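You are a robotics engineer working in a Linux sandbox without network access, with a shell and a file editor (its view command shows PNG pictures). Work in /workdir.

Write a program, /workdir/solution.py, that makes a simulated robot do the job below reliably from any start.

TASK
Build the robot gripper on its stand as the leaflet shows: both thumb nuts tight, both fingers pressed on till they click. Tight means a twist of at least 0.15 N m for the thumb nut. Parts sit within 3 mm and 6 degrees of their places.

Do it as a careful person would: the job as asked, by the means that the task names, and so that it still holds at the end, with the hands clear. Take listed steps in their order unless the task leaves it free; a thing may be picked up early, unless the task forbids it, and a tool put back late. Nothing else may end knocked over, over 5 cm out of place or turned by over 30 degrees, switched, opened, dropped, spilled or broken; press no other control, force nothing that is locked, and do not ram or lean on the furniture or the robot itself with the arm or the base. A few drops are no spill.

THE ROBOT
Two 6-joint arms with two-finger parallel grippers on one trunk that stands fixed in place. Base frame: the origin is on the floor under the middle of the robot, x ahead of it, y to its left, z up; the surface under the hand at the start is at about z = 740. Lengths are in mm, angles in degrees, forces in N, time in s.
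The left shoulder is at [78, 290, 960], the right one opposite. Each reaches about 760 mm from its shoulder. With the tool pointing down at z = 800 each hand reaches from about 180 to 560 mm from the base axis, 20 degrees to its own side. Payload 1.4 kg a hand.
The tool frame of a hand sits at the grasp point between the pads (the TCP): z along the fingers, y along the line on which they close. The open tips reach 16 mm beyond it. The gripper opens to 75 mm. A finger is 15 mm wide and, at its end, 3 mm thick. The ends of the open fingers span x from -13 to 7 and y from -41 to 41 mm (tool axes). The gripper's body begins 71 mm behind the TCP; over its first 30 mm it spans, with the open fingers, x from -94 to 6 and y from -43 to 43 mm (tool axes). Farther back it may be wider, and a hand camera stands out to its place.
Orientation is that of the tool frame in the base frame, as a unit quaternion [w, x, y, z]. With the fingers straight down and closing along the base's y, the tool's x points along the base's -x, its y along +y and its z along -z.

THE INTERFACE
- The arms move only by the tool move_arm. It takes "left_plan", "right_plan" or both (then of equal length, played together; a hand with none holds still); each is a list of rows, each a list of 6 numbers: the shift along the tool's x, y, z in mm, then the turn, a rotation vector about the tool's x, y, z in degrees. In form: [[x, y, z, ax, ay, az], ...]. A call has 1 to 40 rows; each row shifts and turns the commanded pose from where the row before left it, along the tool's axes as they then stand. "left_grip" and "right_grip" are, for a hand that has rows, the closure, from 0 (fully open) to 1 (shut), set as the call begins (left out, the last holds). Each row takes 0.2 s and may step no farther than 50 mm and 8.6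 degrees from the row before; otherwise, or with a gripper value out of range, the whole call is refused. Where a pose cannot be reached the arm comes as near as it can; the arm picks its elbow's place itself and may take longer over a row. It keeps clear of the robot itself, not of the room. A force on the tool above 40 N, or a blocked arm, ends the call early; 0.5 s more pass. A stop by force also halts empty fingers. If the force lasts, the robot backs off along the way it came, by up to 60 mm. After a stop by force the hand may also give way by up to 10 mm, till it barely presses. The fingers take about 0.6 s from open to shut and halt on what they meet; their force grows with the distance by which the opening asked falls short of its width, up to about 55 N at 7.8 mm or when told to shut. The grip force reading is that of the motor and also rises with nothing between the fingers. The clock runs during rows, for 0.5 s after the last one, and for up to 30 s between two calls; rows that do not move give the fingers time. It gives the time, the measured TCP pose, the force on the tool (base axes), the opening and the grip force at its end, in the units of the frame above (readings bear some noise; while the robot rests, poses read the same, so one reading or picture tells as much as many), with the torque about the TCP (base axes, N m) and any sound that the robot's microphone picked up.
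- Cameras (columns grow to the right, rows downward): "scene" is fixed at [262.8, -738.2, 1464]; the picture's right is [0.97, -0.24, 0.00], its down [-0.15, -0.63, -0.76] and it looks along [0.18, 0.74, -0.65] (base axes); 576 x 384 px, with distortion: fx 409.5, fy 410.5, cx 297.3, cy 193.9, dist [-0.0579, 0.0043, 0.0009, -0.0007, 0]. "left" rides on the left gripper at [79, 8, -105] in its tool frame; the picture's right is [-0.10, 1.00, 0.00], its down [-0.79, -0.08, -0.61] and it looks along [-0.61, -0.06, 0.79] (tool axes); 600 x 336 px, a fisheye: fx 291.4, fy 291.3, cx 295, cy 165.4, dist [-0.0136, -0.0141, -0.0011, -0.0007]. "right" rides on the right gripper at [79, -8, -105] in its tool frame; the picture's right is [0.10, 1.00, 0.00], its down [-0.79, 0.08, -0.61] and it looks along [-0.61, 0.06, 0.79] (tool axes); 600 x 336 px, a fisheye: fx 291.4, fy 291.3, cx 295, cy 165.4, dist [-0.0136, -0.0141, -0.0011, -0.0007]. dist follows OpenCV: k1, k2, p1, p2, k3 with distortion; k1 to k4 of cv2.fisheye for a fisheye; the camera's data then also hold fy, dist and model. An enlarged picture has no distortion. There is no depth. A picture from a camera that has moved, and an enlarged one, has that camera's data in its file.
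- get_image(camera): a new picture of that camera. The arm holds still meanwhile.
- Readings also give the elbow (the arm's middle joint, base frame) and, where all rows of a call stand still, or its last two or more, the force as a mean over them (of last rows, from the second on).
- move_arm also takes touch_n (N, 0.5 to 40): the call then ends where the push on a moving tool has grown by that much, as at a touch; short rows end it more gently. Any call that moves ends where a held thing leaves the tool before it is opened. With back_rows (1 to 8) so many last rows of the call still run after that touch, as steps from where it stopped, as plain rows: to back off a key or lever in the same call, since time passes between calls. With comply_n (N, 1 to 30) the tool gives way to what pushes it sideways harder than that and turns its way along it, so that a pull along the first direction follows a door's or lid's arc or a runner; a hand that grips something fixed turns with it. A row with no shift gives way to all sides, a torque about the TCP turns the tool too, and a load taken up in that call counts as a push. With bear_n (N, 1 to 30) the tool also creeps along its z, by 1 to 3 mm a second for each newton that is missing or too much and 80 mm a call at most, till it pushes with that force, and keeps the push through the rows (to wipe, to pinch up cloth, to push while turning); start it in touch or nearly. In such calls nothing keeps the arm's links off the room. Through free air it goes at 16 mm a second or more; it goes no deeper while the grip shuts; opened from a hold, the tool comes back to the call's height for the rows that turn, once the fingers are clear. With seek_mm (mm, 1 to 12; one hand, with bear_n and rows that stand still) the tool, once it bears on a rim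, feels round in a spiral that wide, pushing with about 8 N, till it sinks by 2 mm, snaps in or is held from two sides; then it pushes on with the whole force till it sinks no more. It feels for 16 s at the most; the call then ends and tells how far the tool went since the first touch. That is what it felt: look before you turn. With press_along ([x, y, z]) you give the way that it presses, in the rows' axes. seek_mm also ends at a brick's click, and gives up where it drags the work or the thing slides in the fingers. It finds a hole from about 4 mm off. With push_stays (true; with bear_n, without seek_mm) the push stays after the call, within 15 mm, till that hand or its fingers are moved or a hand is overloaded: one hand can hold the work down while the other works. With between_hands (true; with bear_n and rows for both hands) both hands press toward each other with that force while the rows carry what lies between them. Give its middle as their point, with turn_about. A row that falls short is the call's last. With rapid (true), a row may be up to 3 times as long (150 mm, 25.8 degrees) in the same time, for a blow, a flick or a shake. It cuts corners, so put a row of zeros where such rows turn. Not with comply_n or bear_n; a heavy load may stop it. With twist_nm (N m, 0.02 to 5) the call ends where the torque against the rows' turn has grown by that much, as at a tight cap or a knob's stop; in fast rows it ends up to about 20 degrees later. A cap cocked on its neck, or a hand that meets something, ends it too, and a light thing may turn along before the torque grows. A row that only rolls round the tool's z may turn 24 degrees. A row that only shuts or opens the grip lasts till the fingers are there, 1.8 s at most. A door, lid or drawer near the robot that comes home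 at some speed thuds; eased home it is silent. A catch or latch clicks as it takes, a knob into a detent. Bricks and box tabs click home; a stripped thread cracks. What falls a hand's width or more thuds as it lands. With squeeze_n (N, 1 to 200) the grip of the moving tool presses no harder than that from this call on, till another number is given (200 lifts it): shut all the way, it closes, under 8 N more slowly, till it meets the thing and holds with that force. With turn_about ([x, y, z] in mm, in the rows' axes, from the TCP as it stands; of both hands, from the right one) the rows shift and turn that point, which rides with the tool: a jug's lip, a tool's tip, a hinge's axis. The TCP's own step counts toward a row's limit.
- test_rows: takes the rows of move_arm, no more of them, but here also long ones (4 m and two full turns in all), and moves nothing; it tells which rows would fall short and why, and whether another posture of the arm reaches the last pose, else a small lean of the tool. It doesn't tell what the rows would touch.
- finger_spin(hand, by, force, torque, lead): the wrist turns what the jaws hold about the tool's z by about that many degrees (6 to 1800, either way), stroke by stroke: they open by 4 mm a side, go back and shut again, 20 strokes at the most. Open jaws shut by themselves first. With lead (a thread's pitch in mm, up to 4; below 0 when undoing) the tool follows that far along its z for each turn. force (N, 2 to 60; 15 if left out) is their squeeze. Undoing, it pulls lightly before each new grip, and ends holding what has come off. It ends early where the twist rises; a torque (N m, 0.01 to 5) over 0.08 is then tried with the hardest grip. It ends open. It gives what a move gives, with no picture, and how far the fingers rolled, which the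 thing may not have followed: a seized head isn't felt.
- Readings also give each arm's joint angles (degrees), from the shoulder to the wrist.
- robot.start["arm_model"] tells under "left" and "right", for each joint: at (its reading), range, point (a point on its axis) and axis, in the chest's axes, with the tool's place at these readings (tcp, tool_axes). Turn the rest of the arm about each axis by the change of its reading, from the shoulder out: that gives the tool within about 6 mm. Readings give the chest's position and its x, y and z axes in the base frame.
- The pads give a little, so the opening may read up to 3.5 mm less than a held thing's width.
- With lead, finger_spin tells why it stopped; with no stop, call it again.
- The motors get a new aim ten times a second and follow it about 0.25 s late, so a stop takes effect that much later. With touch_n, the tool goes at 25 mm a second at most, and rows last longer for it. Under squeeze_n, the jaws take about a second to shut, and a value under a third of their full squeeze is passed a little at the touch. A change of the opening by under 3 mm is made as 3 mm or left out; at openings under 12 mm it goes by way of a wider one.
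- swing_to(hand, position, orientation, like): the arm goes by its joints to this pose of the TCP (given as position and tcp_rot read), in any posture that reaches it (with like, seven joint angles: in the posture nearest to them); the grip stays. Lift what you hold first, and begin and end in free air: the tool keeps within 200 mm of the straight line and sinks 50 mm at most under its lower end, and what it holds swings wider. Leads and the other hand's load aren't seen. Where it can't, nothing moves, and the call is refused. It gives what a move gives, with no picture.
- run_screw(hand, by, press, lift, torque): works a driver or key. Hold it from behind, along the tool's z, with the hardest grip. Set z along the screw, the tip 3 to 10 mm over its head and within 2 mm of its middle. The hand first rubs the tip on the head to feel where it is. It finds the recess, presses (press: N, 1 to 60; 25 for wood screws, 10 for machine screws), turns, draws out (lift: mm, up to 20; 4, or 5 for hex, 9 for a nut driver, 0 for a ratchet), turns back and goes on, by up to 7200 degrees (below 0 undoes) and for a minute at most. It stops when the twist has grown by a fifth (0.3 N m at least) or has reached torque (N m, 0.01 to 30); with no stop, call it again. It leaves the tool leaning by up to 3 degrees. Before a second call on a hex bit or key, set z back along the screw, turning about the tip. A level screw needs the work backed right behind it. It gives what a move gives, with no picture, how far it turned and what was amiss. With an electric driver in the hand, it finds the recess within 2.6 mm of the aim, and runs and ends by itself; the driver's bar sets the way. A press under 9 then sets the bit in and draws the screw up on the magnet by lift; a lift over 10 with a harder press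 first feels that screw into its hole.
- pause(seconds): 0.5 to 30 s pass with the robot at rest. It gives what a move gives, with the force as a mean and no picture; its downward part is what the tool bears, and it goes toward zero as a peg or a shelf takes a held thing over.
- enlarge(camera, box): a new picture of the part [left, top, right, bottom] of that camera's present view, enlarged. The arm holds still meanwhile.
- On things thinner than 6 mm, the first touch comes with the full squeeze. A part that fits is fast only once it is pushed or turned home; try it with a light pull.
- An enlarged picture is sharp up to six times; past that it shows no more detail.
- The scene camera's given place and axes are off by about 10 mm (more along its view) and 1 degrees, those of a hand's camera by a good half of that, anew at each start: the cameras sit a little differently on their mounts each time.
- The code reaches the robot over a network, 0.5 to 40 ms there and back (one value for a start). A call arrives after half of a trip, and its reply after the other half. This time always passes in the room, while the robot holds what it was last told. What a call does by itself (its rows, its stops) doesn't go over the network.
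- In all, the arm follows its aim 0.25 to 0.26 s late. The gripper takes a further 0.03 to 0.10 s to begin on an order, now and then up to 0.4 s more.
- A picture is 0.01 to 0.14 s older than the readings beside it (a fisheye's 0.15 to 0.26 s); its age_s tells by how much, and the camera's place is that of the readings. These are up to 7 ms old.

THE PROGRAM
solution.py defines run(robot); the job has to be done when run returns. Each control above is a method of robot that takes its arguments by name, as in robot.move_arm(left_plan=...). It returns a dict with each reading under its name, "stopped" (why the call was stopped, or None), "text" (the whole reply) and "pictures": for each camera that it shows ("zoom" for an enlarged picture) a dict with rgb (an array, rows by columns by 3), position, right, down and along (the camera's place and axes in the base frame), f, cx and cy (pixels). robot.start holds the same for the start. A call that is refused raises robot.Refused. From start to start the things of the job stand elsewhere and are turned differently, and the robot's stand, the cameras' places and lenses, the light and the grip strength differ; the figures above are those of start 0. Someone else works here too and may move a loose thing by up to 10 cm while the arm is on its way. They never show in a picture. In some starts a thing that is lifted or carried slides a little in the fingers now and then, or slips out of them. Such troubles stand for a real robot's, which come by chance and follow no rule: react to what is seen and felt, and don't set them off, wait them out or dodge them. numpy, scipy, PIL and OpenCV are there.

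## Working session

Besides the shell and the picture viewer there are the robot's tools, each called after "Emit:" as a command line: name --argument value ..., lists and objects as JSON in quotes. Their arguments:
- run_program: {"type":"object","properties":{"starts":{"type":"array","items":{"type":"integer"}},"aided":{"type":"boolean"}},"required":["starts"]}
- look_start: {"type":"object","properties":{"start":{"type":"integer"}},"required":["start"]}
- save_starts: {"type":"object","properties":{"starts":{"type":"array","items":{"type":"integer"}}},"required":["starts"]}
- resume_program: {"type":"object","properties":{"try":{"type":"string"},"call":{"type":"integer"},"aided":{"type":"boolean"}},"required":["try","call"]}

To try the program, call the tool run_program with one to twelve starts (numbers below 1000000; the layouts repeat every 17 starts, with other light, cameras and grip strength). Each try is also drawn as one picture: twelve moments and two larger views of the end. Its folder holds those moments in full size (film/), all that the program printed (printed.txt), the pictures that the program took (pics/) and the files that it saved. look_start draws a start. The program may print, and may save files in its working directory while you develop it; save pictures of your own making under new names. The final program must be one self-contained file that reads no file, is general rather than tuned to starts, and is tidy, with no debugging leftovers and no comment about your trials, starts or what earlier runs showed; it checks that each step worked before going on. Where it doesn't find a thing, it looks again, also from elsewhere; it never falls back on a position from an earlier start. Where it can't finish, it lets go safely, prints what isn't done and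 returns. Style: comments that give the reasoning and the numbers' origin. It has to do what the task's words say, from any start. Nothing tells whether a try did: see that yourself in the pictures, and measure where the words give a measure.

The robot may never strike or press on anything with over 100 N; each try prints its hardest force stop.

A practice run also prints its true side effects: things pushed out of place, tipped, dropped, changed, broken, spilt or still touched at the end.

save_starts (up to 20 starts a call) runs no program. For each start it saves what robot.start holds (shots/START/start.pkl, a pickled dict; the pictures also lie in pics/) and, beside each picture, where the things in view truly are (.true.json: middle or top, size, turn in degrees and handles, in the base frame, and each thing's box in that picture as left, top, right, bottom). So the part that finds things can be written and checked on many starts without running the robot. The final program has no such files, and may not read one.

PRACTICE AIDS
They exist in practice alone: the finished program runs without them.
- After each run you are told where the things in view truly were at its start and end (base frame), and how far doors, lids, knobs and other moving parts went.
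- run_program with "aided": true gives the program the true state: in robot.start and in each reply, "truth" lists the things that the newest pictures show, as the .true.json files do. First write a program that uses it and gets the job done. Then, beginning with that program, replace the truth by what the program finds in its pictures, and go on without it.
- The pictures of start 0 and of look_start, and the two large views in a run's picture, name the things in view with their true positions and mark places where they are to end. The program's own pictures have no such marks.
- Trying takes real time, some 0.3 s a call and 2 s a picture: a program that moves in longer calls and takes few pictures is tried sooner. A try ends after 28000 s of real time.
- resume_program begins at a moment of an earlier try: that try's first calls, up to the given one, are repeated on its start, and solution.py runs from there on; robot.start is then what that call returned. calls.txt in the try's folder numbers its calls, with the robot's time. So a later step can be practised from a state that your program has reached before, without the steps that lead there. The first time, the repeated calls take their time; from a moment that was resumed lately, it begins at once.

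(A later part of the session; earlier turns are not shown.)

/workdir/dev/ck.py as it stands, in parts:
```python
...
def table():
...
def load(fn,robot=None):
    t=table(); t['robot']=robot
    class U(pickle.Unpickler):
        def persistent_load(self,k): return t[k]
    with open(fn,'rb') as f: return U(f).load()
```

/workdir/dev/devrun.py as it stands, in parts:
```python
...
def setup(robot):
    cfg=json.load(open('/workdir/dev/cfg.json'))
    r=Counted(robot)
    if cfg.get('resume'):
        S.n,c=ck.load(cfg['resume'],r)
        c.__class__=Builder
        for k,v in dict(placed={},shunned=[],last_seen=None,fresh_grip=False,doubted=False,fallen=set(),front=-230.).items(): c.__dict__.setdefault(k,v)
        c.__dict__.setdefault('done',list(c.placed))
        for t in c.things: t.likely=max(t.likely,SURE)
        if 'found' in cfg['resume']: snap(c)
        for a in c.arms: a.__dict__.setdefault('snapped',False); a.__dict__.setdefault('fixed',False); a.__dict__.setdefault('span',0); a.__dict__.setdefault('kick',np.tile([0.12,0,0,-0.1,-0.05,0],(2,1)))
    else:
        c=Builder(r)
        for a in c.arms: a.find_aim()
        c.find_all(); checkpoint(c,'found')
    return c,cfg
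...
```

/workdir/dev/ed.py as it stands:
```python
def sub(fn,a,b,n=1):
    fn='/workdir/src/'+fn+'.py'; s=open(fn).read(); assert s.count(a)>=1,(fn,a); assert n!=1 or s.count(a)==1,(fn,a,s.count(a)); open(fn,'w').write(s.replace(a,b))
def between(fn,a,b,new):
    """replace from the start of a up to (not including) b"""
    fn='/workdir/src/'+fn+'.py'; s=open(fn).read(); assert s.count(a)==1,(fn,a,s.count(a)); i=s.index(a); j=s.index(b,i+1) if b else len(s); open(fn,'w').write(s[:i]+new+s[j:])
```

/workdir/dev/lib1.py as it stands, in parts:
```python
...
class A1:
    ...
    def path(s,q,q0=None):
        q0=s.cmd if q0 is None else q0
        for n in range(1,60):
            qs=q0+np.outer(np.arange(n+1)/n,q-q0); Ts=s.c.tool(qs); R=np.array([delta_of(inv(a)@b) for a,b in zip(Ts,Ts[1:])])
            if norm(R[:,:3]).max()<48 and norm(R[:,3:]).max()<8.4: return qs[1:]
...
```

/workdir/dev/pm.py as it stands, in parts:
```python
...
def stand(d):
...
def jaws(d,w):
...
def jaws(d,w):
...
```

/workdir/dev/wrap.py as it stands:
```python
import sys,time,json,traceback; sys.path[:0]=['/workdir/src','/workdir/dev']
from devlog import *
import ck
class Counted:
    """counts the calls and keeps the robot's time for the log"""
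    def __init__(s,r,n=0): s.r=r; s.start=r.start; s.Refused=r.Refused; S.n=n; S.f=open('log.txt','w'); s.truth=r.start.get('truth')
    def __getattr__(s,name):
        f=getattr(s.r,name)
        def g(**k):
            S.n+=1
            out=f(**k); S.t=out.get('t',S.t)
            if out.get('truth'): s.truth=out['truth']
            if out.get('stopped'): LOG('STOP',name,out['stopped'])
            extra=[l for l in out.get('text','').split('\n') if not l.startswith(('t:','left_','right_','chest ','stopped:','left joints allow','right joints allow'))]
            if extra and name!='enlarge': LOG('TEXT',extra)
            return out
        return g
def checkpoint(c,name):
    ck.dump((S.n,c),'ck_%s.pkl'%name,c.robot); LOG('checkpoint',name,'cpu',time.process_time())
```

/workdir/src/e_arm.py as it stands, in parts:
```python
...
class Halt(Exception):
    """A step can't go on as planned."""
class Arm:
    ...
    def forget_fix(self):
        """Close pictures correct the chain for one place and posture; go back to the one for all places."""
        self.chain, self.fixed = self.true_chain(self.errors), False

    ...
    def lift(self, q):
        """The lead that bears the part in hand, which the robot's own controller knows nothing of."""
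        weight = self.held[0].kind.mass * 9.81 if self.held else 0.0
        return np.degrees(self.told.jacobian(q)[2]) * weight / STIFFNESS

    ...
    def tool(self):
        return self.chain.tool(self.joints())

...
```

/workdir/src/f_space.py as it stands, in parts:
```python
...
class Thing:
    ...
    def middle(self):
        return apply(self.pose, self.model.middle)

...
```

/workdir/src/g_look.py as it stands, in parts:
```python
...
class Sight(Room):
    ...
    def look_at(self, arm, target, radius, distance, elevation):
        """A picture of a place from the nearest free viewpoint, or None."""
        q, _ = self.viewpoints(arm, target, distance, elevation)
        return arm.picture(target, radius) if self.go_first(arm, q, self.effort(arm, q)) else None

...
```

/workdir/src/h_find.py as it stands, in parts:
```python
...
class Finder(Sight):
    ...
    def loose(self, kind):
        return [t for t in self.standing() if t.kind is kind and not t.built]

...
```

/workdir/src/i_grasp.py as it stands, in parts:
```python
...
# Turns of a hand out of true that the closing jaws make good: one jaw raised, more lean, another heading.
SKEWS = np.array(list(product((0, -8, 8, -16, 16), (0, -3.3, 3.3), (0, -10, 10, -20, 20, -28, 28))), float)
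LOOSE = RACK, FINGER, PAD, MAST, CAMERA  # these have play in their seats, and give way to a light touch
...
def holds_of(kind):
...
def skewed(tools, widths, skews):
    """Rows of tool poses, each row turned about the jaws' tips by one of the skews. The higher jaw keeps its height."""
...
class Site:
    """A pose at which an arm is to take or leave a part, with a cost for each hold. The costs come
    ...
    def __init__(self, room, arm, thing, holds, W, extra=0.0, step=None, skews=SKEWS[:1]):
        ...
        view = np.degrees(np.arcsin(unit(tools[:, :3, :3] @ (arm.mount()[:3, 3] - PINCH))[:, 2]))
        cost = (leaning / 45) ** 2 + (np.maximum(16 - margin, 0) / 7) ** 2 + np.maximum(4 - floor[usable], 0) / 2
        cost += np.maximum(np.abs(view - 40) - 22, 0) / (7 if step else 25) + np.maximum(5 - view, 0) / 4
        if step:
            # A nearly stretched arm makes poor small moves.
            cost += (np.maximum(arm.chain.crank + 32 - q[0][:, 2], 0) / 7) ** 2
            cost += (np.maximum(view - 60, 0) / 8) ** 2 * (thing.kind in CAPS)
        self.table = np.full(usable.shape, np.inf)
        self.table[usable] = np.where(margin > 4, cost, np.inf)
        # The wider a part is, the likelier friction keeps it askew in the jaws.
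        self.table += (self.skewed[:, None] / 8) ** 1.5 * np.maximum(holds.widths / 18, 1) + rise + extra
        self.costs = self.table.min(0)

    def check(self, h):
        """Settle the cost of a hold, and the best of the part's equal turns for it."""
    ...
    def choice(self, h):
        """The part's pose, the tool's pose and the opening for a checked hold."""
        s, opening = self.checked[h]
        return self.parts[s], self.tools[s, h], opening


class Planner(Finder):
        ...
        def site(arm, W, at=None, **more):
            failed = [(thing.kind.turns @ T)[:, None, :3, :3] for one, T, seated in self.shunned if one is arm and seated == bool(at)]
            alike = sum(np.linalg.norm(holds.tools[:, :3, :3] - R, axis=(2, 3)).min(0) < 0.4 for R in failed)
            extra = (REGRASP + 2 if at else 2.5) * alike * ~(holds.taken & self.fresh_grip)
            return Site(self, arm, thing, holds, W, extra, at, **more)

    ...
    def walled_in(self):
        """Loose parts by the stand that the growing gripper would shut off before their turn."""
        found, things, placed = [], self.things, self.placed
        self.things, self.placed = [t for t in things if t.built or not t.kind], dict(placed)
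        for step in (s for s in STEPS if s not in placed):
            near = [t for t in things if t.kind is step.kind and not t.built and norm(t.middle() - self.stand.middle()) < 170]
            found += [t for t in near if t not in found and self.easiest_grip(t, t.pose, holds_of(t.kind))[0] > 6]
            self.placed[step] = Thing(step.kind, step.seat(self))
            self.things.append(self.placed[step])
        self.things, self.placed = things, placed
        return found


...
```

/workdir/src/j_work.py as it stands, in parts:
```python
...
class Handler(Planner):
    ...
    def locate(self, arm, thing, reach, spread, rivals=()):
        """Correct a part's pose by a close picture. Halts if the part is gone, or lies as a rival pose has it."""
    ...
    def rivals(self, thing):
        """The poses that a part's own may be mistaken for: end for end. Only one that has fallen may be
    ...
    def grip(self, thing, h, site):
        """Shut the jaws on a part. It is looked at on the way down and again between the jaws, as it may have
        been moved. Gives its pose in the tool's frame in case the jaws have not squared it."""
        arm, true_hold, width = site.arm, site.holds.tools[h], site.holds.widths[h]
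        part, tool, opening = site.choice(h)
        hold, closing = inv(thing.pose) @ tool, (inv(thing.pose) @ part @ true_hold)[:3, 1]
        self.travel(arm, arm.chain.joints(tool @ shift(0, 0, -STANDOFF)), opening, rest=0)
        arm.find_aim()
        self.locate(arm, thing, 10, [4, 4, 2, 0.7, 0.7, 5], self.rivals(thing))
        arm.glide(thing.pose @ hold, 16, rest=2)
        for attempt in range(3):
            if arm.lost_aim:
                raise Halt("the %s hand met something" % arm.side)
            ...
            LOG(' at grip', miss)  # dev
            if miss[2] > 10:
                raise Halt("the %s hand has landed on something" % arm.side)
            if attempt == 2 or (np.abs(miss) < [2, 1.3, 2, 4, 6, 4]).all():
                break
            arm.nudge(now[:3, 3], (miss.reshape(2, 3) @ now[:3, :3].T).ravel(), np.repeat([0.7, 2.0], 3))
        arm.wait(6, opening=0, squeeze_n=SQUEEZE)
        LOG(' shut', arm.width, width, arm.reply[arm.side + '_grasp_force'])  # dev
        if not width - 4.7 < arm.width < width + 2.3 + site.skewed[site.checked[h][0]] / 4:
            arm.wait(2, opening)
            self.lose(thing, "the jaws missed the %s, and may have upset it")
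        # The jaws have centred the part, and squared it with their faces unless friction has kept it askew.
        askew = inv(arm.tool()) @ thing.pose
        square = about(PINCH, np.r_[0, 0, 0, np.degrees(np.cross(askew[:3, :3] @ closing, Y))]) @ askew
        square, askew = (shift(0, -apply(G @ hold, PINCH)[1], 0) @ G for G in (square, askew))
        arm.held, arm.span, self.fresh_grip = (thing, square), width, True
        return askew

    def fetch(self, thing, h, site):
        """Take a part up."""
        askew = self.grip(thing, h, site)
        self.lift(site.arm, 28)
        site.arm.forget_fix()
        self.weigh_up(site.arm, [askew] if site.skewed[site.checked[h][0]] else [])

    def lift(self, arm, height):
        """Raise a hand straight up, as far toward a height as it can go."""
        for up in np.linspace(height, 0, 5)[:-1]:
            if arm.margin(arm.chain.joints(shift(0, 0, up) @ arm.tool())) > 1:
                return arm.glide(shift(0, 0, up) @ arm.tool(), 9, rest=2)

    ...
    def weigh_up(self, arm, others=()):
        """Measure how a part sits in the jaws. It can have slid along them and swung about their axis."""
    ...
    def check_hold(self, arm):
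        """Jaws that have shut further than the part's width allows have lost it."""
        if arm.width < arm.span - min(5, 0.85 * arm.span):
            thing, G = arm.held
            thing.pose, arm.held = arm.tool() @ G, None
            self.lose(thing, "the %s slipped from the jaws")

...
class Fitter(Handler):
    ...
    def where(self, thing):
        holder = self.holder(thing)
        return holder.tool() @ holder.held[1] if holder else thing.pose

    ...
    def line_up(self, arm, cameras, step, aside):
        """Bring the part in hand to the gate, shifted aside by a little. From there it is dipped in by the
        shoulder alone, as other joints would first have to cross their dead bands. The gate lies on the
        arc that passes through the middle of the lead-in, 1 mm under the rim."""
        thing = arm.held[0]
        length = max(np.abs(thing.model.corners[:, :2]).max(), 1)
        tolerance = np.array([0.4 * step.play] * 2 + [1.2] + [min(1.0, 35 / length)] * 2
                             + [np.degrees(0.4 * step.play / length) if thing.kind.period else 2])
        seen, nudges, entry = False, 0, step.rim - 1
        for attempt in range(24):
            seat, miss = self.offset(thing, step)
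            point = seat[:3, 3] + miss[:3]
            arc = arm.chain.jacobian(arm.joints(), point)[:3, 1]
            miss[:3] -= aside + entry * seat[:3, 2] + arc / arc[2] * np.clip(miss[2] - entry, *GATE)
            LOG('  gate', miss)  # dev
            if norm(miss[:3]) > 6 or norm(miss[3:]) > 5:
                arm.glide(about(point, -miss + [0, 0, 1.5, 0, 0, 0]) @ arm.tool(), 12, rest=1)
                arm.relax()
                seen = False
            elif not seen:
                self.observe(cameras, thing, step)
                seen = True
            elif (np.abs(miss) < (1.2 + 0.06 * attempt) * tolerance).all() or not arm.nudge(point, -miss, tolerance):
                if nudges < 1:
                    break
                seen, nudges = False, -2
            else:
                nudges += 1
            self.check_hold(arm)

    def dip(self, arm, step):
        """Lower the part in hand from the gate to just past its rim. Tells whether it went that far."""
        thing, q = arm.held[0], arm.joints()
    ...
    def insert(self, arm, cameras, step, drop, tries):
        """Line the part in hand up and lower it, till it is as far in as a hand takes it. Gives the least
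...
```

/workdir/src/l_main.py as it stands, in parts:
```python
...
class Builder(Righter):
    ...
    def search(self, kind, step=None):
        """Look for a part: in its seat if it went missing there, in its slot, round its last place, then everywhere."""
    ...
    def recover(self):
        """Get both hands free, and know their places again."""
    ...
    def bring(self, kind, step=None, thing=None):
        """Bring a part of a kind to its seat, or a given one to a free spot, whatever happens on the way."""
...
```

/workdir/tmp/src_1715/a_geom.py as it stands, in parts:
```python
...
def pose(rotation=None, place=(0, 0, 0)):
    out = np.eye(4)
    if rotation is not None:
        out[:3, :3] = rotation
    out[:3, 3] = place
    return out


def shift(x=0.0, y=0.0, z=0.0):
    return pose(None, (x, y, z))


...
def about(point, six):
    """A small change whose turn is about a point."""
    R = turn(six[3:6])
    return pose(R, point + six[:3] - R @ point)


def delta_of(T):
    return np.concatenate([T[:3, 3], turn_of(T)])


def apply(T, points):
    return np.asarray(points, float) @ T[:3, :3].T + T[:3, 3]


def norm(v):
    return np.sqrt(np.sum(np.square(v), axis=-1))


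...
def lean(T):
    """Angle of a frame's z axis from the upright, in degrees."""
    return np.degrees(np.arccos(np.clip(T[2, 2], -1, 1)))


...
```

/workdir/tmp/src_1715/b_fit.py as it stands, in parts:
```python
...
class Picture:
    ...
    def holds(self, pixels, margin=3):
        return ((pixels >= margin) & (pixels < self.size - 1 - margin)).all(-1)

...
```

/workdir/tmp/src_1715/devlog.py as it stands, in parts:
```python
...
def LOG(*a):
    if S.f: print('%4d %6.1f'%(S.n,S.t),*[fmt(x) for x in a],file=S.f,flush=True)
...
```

```bash
cd /workdir/dev; cat > /tmp/e.py <<'E'
import sys; sys.path.insert(0,'/workdir/dev')
from ed import *
sub('i_grasp','(0, -10, 10, -20, 20, -28, 28))), float)','(0, -10, 10, -20, 20, -28, 28, -36, 36, -44, 44))), float)')
sub('i_grasp','''        self.table[usable] = np.where(margin > 4, cost, np.inf)
''','''        # Under 4 degrees to a joint's limit there is hardly room for corrections, so that is a last resort.
        self.table[usable] = np.where(margin > 2, cost + 15 * (margin < 4), np.inf)
''')
sub('i_grasp','norm(t.middle() - self.stand.middle()) < 170]','norm(t.middle() - self.stand.middle()) < 220]')
sub('j_work','''Gives its pose in the tool's frame in case the jaws have not squared it."""''','''Gives the poses in the tool's frame that it may have if the jaws have not squared it."""''')
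between('j_work','        # The jaws have centred the part, and squared it','    def lift(self, arm, height):','''        # The jaws have centred the part, and squared it with their faces unless friction has kept it askew.
        found = inv(arm.tool()) @ thing.pose
        twist = np.cross(found[:3, :3] @ closing, Y)
        twist *= np.degrees(np.arcsin(norm(twist))) / max(norm(twist), 1e-9)
        ways = [about(PINCH, np.r_[0, 0, 0, share * twist]) @ found for share in np.linspace(1, 0, 1 + int(np.ceil(skew / 12)))]
        square, *askew = (shift(0, -apply(G @ hold, PINCH)[1], 0) @ G for G in ways)
        arm.held, arm.span, self.fresh_grip = (thing, square), width, True
        return askew

    def fetch(self, thing, h, site):
        """Take a part up."""
        askew = self.grip(thing, h, site)
        self.lift(site.arm, 28)
        site.arm.forget_fix()
        self.weigh_up(site.arm, askew)

''')
sub('j_work','''        arm, true_hold, width = site.arm, site.holds.tools[h], site.holds.widths[h]
''','''        arm, true_hold, width, skew = site.arm, site.holds.tools[h], site.holds.widths[h], site.skewed[site.checked[h][0]]
''')
sub('j_work','width + 2.3 + site.skewed[site.checked[h][0]] / 4','width + 2.3 + skew / 4')
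sub('j_work','''                if nudges < 1:
                    break
                seen, nudges = False, -2
            else:
                nudges += 1
            self.check_hold(arm)
''','''                if nudges < 1:
                    return
                seen, nudges = False, -2
            else:
                nudges += 1
            self.check_hold(arm)
        if norm(miss[:2]) > step.play + 1.5:
            raise Halt("something keeps the %s from lining up" % thing.kind.name)
''')
E
python /tmp/e.py; python - <<'E'
import sys; sys.path[:0]=['/workdir/src','/workdir/dev']
from l_main import *
import ck,glob
best={}
for f in sorted(glob.glob('/workdir/runs/05*/ck_found.pkl')):
    best[int(f.split('start')[1].split('/')[0])%17]=f
for k in sorted(best):
    n,c=ck.load(best[k]); c.placed={}; c.arms[0].twin,c.arms[1].twin=c.arms[::-1]
    print(k,[(t,round(norm(t.middle()-c.stand.middle()))) for t in c.walled_in()])
E
grep -n "^def " exps.py; sed -n 1,40p exps.py
```

```text
0 []
1 []
2 [(rack@[551, 19, 756]/0.72, 112)]
3 [(finger@[501, -139, 747]/0.68, 118)]
4 []
5 []
6 []
7 [(finger@[694, -14, 747]/0.69, 172)]
8 []
9 [(finger@[556, 6, 747]/0.86, 125)]
10 []
11 [(thumb nut@[519, -30, 748]/0.88, 84)]
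12 []
13 [(finger@[640, -16, 747]/0.68, 148)]
14 []
16 []
3:def lean_in(c,arm,step,kind,amount):
10:def right(c,cfg):
from wrap import *
from l_main import *
def lean_in(c,arm,step,kind,amount):
    N=step.nominal(c); inward=N[:3,1]; tips=apply(arm.tool(),PINCH); foot=c.placed[step.on.on].pose[:3,3]*[0,0,1]+tips*[1,1,0]+8*Z
    if kind=='push': arm.push(foot,amount*inward,2)
    if kind=='nudge':
        arm.nudge(tips,np.r_[amount*inward,0,0,0],np.array([.4,.4,1.5,3,3,3]))
    if kind=='twist': arm.glide(about(tips,np.r_[0,0,0,amount*N[:3,0]])@arm.tool(),3,free=False)
    arm.relax(2)
def right(c,cfg):
    import traceback
    for side in cfg['sides']:
        step=PAD_STEPS[side]; c.recover()
        cameras,hold=c.flank_pad(step); arm=cameras[0]
        LOG('HOLD',arm.side,180-lean(arm.tool()),arm.read,len(cameras))
        miss=c.pad_miss(cameras,step)
        for n,(kind,d0,amount) in enumerate(cfg['plan']):
            N=step.nominal(c)
            if miss[1]<3:
                c.shut_at(arm,N@shift(miss[0],2.5,0)@hold); lean_in(c,arm,step,'push',-1.2); arm.wait(3,PAD_OPENING)
                miss=c.pad_miss(cameras,step)
            if n%3==2: arm.find_aim()
            before=miss
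            c.shut_at(arm,N@shift(miss[0],d0,0)@hold)
            t0=delta_of(inv(N)@arm.tool()@inv(hold)@shift(*PAD.model.middle))
            lean_in(c,arm,step,kind,amount)
            t1=delta_of(inv(N)@arm.tool()@inv(hold)@shift(*PAD.model.middle))
            held=c.pad_miss(cameras,step); rack=delta_of(inv(step.on.on.nominal(c))@c.placed[step.on.on].pose)
            arm.wait(3,PAD_OPENING); arm.wait(10)
            miss=c.pad_miss(cameras,step)
            LOG('TRIAL',side,kind,d0,amount,'before',before.round(1),'hand',t0[[0,1,3]].round(1),t1[[0,1,3]].round(1),'held',held.round(1),rack[[1,3]].round(1),'after',miss.round(1),arm.width)
        c.retreat(arm)
```

```bash
cd /workdir/dev; cat > exps.py <<'E'
from wrap import *
from l_main import *
def skew(c,cfg):
    rng=np.random.default_rng(int(c.stand.pose[0,3]+c.stand.pose[1,3]))
    for kind,yaw in [(FINGER,44),(FINGER,-44),(FINGER,36),(FINGER,-44),(RACK,44),(CAMERA,-36)]:
        try:
            c.recover()
            if c.last_seen is not None: c.search(c.lostkind)
            c.lostkind=kind
            thing=c.loose(kind)[rng.integers(len(c.loose(kind)))]; holds=holds_of(kind); best=(np.inf,None,None)
            sk=np.array([(r,p,yaw) for r in (0,-8,8) for p in (0,)],float)
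            want=rng.choice(sorted(set(holds.widths[holds.widths<50])))
            for arm in c.arms:
                site=Site(c,arm,thing,holds,thing.pose,skews=sk)
                extra=holds.costs+np.maximum(40-(180-np.array([lean(T) for T in thing.pose@holds.tools])),0)/3+5*(holds.widths!=want)
                for h in np.argsort(site.costs+extra):
                    if site.costs[h]+extra[h]>=best[0]: break
                    site.check(h)
                    best=min(best,(site.costs[h]+extra[h],h,site),key=lambda b:b[0])
            if best[1] is None: LOG('TRIAL none',kind.name); continue
            _,h,site=best
            LOG('TRIAL',thing,yaw,holds.widths[h],'lean',180-lean(site.choice(h)[1]),'open',site.choice(h)[2],site.skewed[site.checked[h][0]])
            c.fetch(thing,h,site)
            G=site.arm.held[1]; LOG('RESULT',delta_of(inv(site.holds.tools[h]) @ inv(G)))
            c.bring(kind,thing=thing)
            c.look_at(c.arms[0 if thing.middle()[1]>0 else 1],thing.middle(),80,(220,300),(45,80)); c.locate(c.arms[0 if thing.middle()[1]>0 else 1],thing,10,[4,4,2,.7,.7,5],c.rivals(thing))
        except Halt as e: LOG('HALT',e)
E
echo '{"resume":null,"until":0,"exp":"skew"}' > cfg.json
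```

```text
(no output)
```

Emit:
run_program --starts '[0,14,6]'

```text
start 0: the program ran to its end; ended at 337 s after 192 calls; force stops 0; side effects: none; picture: runs/053_start0/film.png
truly, at the start (base frame, mm): gear motor middle [417.0, 171.0, 769.0], turned 158.0 degrees; driver board middle [565.0, 219.0, 764.0], turned -102.0 degrees; capacitor middle [284.0, 62.0, 755.0], turned 88.0 degrees; gripper shell middle [556.0, 348.0, 763.0], turned -17.0 degrees; guide deck middle [418.0, 301.0, 748.0], turned -78.0 degrees; brass pinion middle [418.0, -31.0, 750.0], turned -167.0 degrees; slotted cover middle [624.0, -335.0, 761.0], turned -89.0 degrees; toothed rack middle [631.0, 443.0, 757.0], turned -6.0 degrees; finger pad middle [425.0, -357.0, 753.0], turned 33.0 degrees; toothed rack middle [429.0, 489.0, 757.0], turned 157.0 degrees; finger pad middle [348.0, -51.0, 753.0], turned -125.0 degrees; camera mast middle [554.0, 169.0, 776.0], turned -102.0 degrees; wrist camera middle [491.0, -240.0, 752.0], turned -38.0 degrees; thumb nut middle [552.0, -122.0, 749.0], turned -80.0 degrees; gripper finger middle [426.0, 48.0, 748.0], turned -168.0 degrees; thumb nut middle [421.0, -221.0, 749.0], turned -147.0 degrees
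truly, at the end (base frame, mm): gear motor middle [417.0, 171.0, 769.0], turned 158.0 degrees; driver board middle [565.0, 219.0, 764.0], turned -102.0 degrees; capacitor middle [284.0, 62.0, 755.0], turned 88.0 degrees; gripper shell middle [556.0, 348.0, 763.0], turned -17.0 degrees; guide deck middle [418.0, 301.0, 748.0], turned -78.0 degrees; brass pinion middle [418.0, -31.0, 750.0], turned -167.0 degrees; slotted cover middle [624.0, -335.0, 761.0], turned -89.0 degrees; toothed rack middle [631.0, 443.0, 757.0], turned -6.0 degrees; finger pad middle [425.0, -357.0, 753.0], turned 33.0 degrees; toothed rack middle [319.0, -128.0, 757.0], turned 60.0 degrees; finger pad middle [348.0, -51.0, 753.0], turned -125.0 degrees; camera mast middle [554.0, 169.0, 776.0], turned -102.0 degrees; wrist camera middle [320.0, 131.0, 752.0], turned 90.0 degrees; thumb nut middle [552.0, -122.0, 749.0], turned -80.0 degrees; gripper finger middle [455.0, -300.0, 748.0], turned -60.0 degrees; thumb nut middle [421.0, -221.0, 749.0], turned -147.0 degrees

start 14: the program ran to its end; ended at 388 s after 227 calls; force stops 0; side effects: none; picture: runs/053_start14/film.png
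truly, at the start (base frame, mm): gear motor middle [420.0, 471.0, 769.0], turned 151.0 degrees; driver board middle [437.0, 257.0, 764.0], turned -87.0 degrees; capacitor middle [218.0, 189.0, 755.0], turned -11.0 degrees; gripper shell middle [641.0, 329.0, 763.0], turned -77.0 degrees; guide deck middle [343.0, 278.0, 748.0], turned -92.0 degrees; brass pinion middle [284.0, 191.0, 750.0], turned 177.0 degrees; slotted cover middle [512.0, -283.0, 761.0], turned -83.0 degrees; toothed rack middle [436.0, 371.0, 757.0], turned 168.0 degrees; finger pad middle [356.0, -122.0, 753.0], turned 78.0 degrees; toothed rack middle [245.0, 455.0, 757.0], turned -117.0 degrees; finger pad middle [379.0, -176.0, 753.0], turned -155.0 degrees; camera mast middle [440.0, 206.0, 776.0], turned -87.0 degrees; wrist camera middle [554.0, -157.0, 752.0], turned 74.0 degrees; thumb nut middle [437.0, -242.0, 749.0], turned -135.0 degrees; gripper finger middle [332.0, 123.0, 748.0], turned -103.0 degrees; thumb nut middle [361.0, -252.0, 749.0], turned 76.0 degrees
truly, at the end (base frame, mm): gear motor middle [420.0, 471.0, 769.0], turned 151.0 degrees; driver board middle [437.0, 257.0, 764.0], turned -87.0 degrees; capacitor middle [218.0, 189.0, 755.0], turned -11.0 degrees; gripper shell middle [641.0, 329.0, 763.0], turned -77.0 degrees; guide deck middle [343.0, 278.0, 748.0], turned -92.0 degrees; brass pinion middle [284.0, 191.0, 750.0], turned 177.0 degrees; slotted cover middle [512.0, -283.0, 761.0], turned -83.0 degrees; toothed rack middle [436.0, 371.0, 757.0], turned 168.0 degrees; finger pad middle [356.0, -122.0, 753.0], turned 78.0 degrees; toothed rack middle [241.0, 459.0, 757.0], turned -164.0 degrees; finger pad middle [379.0, -176.0, 753.0], turned -155.0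 degrees; camera mast middle [440.0, 206.0, 776.0], turned -87.0 degrees; wrist camera middle [553.0, -158.0, 752.0], turned 71.0 degrees; thumb nut middle [437.0, -242.0, 749.0], turned -135.0 degrees; gripper finger middle [299.0, -339.0, 748.0], turned -90.0 degrees; thumb nut middle [361.0, -252.0, 749.0], turned 76.0 degrees

start 6: the program ran to its end; ended at 289 s after 166 calls; force stops 0; side effects: none; picture: runs/053_start6/film.png
truly, at the start (base frame, mm): gear motor middle [500.0, 216.0, 769.0], turned -100.0 degrees; driver board middle [578.0, 351.0, 764.0], turned -114.0 degrees; capacitor middle [571.0, 128.0, 755.0], turned -50.0 degrees; gripper shell middle [315.0, 351.0, 763.0], turned 72.0 degrees; guide deck middle [539.0, 456.0, 748.0], turned 150.0 degrees; brass pinion middle [430.0, 195.0, 750.0], turned 31.0 degrees; slotted cover middle [514.0, -217.0, 761.0], turned -77.0 degrees; toothed rack middle [454.0, 600.0, 757.0], turned 23.0 degrees; finger pad middle [553.0, 13.0, 753.0], turned 146.0 degrees; toothed rack middle [350.0, 208.0, 757.0], turned -124.0 degrees; finger pad middle [380.0, -189.0, 753.0], turned -133.0 degrees; camera mast middle [557.0, 305.0, 776.0], turned -114.0 degrees; wrist camera middle [376.0, 60.0, 752.0], turned -172.0 degrees; thumb nut middle [234.0, -68.0, 749.0], turned -77.0 degrees; gripper finger middle [234.0, -127.0, 748.0], turned 159.0 degrees; thumb nut middle [240.0, 4.0, 749.0], turned 60.0 degrees
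truly, at the end (base frame, mm): gear motor middle [500.0, 216.0, 769.0], turned -100.0 degrees; driver board middle [578.0, 351.0, 764.0], turned -114.0 degrees; capacitor middle [571.0, 128.0, 755.0], turned -50.0 degrees; gripper shell middle [315.0, 351.0, 763.0], turned 72.0 degrees; guide deck middle [539.0, 456.0, 748.0], turned 150.0 degrees; brass pinion middle [430.0, 195.0, 750.0], turned 31.0 degrees; slotted cover middle [514.0, -217.0, 761.0], turned -77.0 degrees; toothed rack middle [454.0, 600.0, 757.0], turned 23.0 degrees; finger pad middle [553.0, 13.0, 753.0], turned 146.0 degrees; toothed rack middle [256.0, 57.0, 757.0], turned -30.0 degrees; finger pad middle [380.0, -189.0, 753.0], turned -133.0 degrees; camera mast middle [557.0, 305.0, 776.0], turned -114.0 degrees; wrist camera middle [280.0, -64.0, 752.0], turned -60.0 degrees; thumb nut middle [234.0, -68.0, 749.0], turned -77.0 degrees; gripper finger middle [347.0, -304.0, 748.0], turned -104.0 degrees; thumb nut middle [240.0, 4.0, 749.0], turned 60.0 degrees
```

```bash
cd /workdir; for s in 0 14 6; do echo "== $s"; sed -n '/checkpoint found/,$p' runs/053_start$s/log.txt | grep -E "TRIAL|RESULT|shut|in hand|HALT|STOP|Trace|Error" | cut -c1-150; done
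```

```text
== 0
  75  147.8 TRIAL finger@[332, -175, 747]/0.93 44 16.00 lean 25.30 open 60.00 44.00
  81  159.9  shut 14.90 16.00 34.10
  83  161.7  in hand 0.76 [16.    0.11  5.12  1.17 11.24  0.53] 14.90 slipped
  83  161.7 RESULT [-11.8   -0.29  -8.01  -1.17 -11.19  -0.53]
  85  167.2  in hand 0.91 [-0.13  0.17  0.88  0.24 -7.73 -0.31] 14.90 slipped
  92  175.2 TRIAL finger@[424, 49, 747]/0.91 -44 16.00 lean 45.30 open 60.00 44.00
  98  186.1  shut 14.90 16.00 33.60
 100  187.8  in hand 0.76 [-3.61  0.16  3.1   0.32  0.18 -0.32] 14.90 
 100  187.8 RESULT [ 0.24 -0.21 -2.83 -0.32 -0.95  0.32]
 102  192.6  in hand 0.79 [-0.8  -0.4   1.55  0.29 -0.11  0.08] 14.90 
 109  200.9 TRIAL finger@[317, 129, 747]/0.91 36 16.00 lean 34.70 open 45.00 36.00
 118  220.1  shut 14.90 16.00 32.90
 120  221.9  in hand 0.70 [-1.72  0.15  0.63 -0.28 -0.19 -0.41] 14.90 
 120  221.9 RESULT [ 1.97 -0.09 -0.45  0.28  0.15  0.41]
 122  231.6  in hand 0.72 [ 0.06  0.14  0.08 -0.09  0.12  0.15] 14.90 
 129  239.6 TRIAL finger@[339, -299, 747]/0.93 -44 16.00 lean 35.30 open 60.00 44.00
 139  253.2  shut 14.90 16.00 34.70
 141  254.9  in hand 0.79 [-3.46  0.1   1.59  1.26 -1.59  0.18] 14.90 
 141  254.9 RESULT [ 2.99 -0.35 -1.61 -1.26 -0.05 -0.2 ]
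 143  258.1  in hand 0.81 [-0.37  0.06  0.57 -0.07 -0.14 -0.12] 14.90 
 150  266.3 TRIAL rack@[431, 489, 757]/0.81 44 8.00 lean 40.00 open 52.00 44.00
 158  276.3 STOP move_arm stopped in row 4 (left hand): the held thing left the tool; the commanded pose is now the measured one
 158  276.3  shut 7.60 8.00 32.10
 160  278.1  in hand 0.59 [ 0.55 -0.28 -0.94 -0.08 -0.38 -0.91] 7.60 
 160  278.1 RESULT [-1.01  0.28  0.71  0.08  0.05  0.91]
 163  286.8  in hand 0.66 [ 0.12  0.06  0.02  0.14  0.23 -0.01] 7.60 
 171  300.4 TRIAL camera@[493, -240, 752]/0.67 -36 24.00 lean 40.00 open 64.00 36.00
 179  312.8 STOP move_arm stopped in row 3 (right hand): the held thing left the tool; the commanded pose is now the measured one
 179  312.8  shut 23.80 24.00 31.90
 181  314.6  in hand 0.75 [-5.94 -0.13  4.43  1.83 -0.5   1.17] 23.80 slipped
 181  314.6 RESULT [ 5.73 -0.41 -5.75 -1.83  0.66 -1.17]
 184  323.9  in hand 0.57 [ 0.36 -0.1  -0.46 -0.41  0.01  0.02] 23.40 
== 14
 130  241.7 TRIAL finger@[332, 123, 747]/0.71 44 16.00 lean 45.30 open 60.00 44.00
 140  253.8  shut 0.00 16.00 9.50
 141  255.5 HALT the jaws missed the finger, and may have upset it
 147  267.0 TRIAL finger@[316, 140, 747]/0.78 -44 16.00 lean 15.30 open 60.00 44.00
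 158  284.5  shut 15.10 16.00 33.90
 160  286.3  in hand 0.74 [ 1.13  0.23  0.11 -0.21  0.37 -0.25] 15.10 
 160  286.3 RESULT [-0.96 -0.2  -0.53  0.21 -0.41  0.25]
 162  293.4  in hand 0.72 [ 0.01  0.04 -0.04  0.   -0.05  0.06] 15.10 
 169  301.0 TRIAL finger@[294, -341, 747]/0.78 36 16.00 lean 35.30 open 56.00 36.00
 175  312.5  shut 15.10 16.00 34.10
 177  314.2  in hand 0.82 [ 6.48 -0.06  3.9  -0.26 -1.79  0.01] 15.10 slipped
 177  314.2 RESULT [-6.17  0.12 -4.3   0.26  1.55 -0.01]
 179  316.6  in hand 0.84 [-0.18  0.07  0.11 -0.05  0.39 -0.25] 15.10 
 186  325.0 TRIAL finger@[313, -19, 747]/0.71 -44 16.00 lean 45.30 open 60.00 44.00
 192  335.7  shut 15.10 16.00 35.00
 194  337.4  in hand 0.72 [-4.64  0.38  4.56  1.17  0.5  -0.15] 15.10 
 194  337.4 RESULT [ 3.77 -0.64 -3.05 -1.17 -0.65  0.15]
 196  341.6  in hand 0.58 [-0.63 -0.16  0.85 -0.11 -0.21  0.27] 15.10 
 204  354.3 TRIAL rack@[247, 454, 756]/0.77 44 16.00 lean 30.00 open 60.00 44.00
 210  363.9  shut 7.60 16.00 46.00
 211  365.2 HALT the jaws missed the rack, and may have upset it
 218  374.7 TRIAL camera@[554, -156, 752]/0.87 -36 24.00 lean 40.00 open 64.00 36.00
 226  386.9  shut 41.80 24.00 32.40
 227  388.0 HALT the jaws missed the camera, and may have upset it
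== 6
  64  124.4 TRIAL finger@[369, -53, 747]/0.80 44 16.00 lean 45.30 open 60.00 44.00
  70  136.8  shut 15.00 16.00 34.90
  72  138.5  in hand 0.68 [-7.67  0.51  7.2  -2.61 -0.14 -1.54] 15.00 slipped
  72  138.5 RESULT [ 2.1   0.42 -5.39  2.6  -0.49  1.55]
  74  144.2  in hand 0.72 [-1.22  0.23  1.83  0.74 -0.26  0.41] 15.00 
  81  152.8 TRIAL finger@[235, -128, 747]/0.88 -44 36.00 lean 34.70 open 69.00 44.00
  87  160.9  shut 33.90 36.00 31.00
  89  162.7  in hand 0.32 [ -0.67   0.27   0.1  -25.91  -0.56 -37.29] 33.90 
  89  162.7 RESULT [-1.5   3.58  1.07 25.93  0.61 37.28]
  91  172.9  in hand 0.45 [-4.53  0.18  5.98 -1.98  0.73  1.13] 33.90 slipped
  98  180.6 TRIAL finger@[342, -290, 747]/0.88 36 16.00 lean 25.30 open 56.00 36.00
 104  190.8  shut 15.30 16.00 35.00
 106  192.5  in hand 0.83 [ 2.26  0.24 -0.03  1.84  0.42  0.46] 15.30 
 106  192.5 RESULT [-1.99 -0.51  0.4  -1.84 -0.49 -0.46]
 108  198.3  in hand 0.83 [ 0.21  0.26 -0.08 -0.17 -1.35 -0.33] 15.30 
 115  206.3 TRIAL finger@[337, -298, 747]/0.88 -44 16.00 lean 25.30 open 60.00 44.00
 120  213.8 HALT the finger is not where it was
 123  218.6 TRIAL rack@[350, 207, 756]/0.87 44 8.00 lean 40.00 open 52.00 44.00
 132  234.3  shut 7.50 8.00 47.10
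 134  236.0  in hand 0.57 [-0.16  0.2   0.25  0.12 -0.65  0.67] 7.50 slipped
 134  236.0 RESULT [-1.29 -0.21  0.01 -0.12  0.24 -0.67]
 136  240.5  in hand 0.50 [ 0.66 -0.08 -0.83 -0.63  0.5   0.2 ] 7.50 
 144  255.3 TRIAL camera@[376, 59, 752]/0.73 -36 24.00 lean 40.00 open 53.00 36.00
 155  271.0  shut 23.40 24.00 32.80
 157  272.8  in hand 0.65 [ 2.66  0.31 -1.42  0.25 -0.61 -0.07] 23.40 
 157  272.8 RESULT [ -4.95   0.35   5.83 114.79  -0.38 138.5 ]
 159  280.5  in hand 0.58 [ 2.18  0.18  2.49 -0.73  9.52 -0.29] 23.40 slipped
```

```bash
cd /workdir/dev; cat > /tmp/e.py <<'E'
import sys; sys.path.insert(0,'/workdir/dev')
from ed import *
sub('i_grasp','''        # The wider a part is, the likelier friction keeps it askew in the jaws.
        self.table += (self.skewed[:, None] / 8) ** 1.5 * np.maximum(holds.widths / 18, 1) + rise + extra
''','''        # The wider a part is, the likelier friction keeps it askew in the jaws. At over 33 degrees they may flick it away.
        skew = self.skewed[:, None]
        self.table += (skew / 8) ** 1.5 * np.maximum(holds.widths / 18, 1) + 12 * (skew > 33) + rise + extra
''')
E
python /tmp/e.py; cd ..; cp -r src tmp/src_1750; echo '{"resume":null,"until":17}' > dev/cfg.json; python -c "
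import sys; sys.path[:0]=['src','dev']
import l_main"
```

```text
(no output)
```

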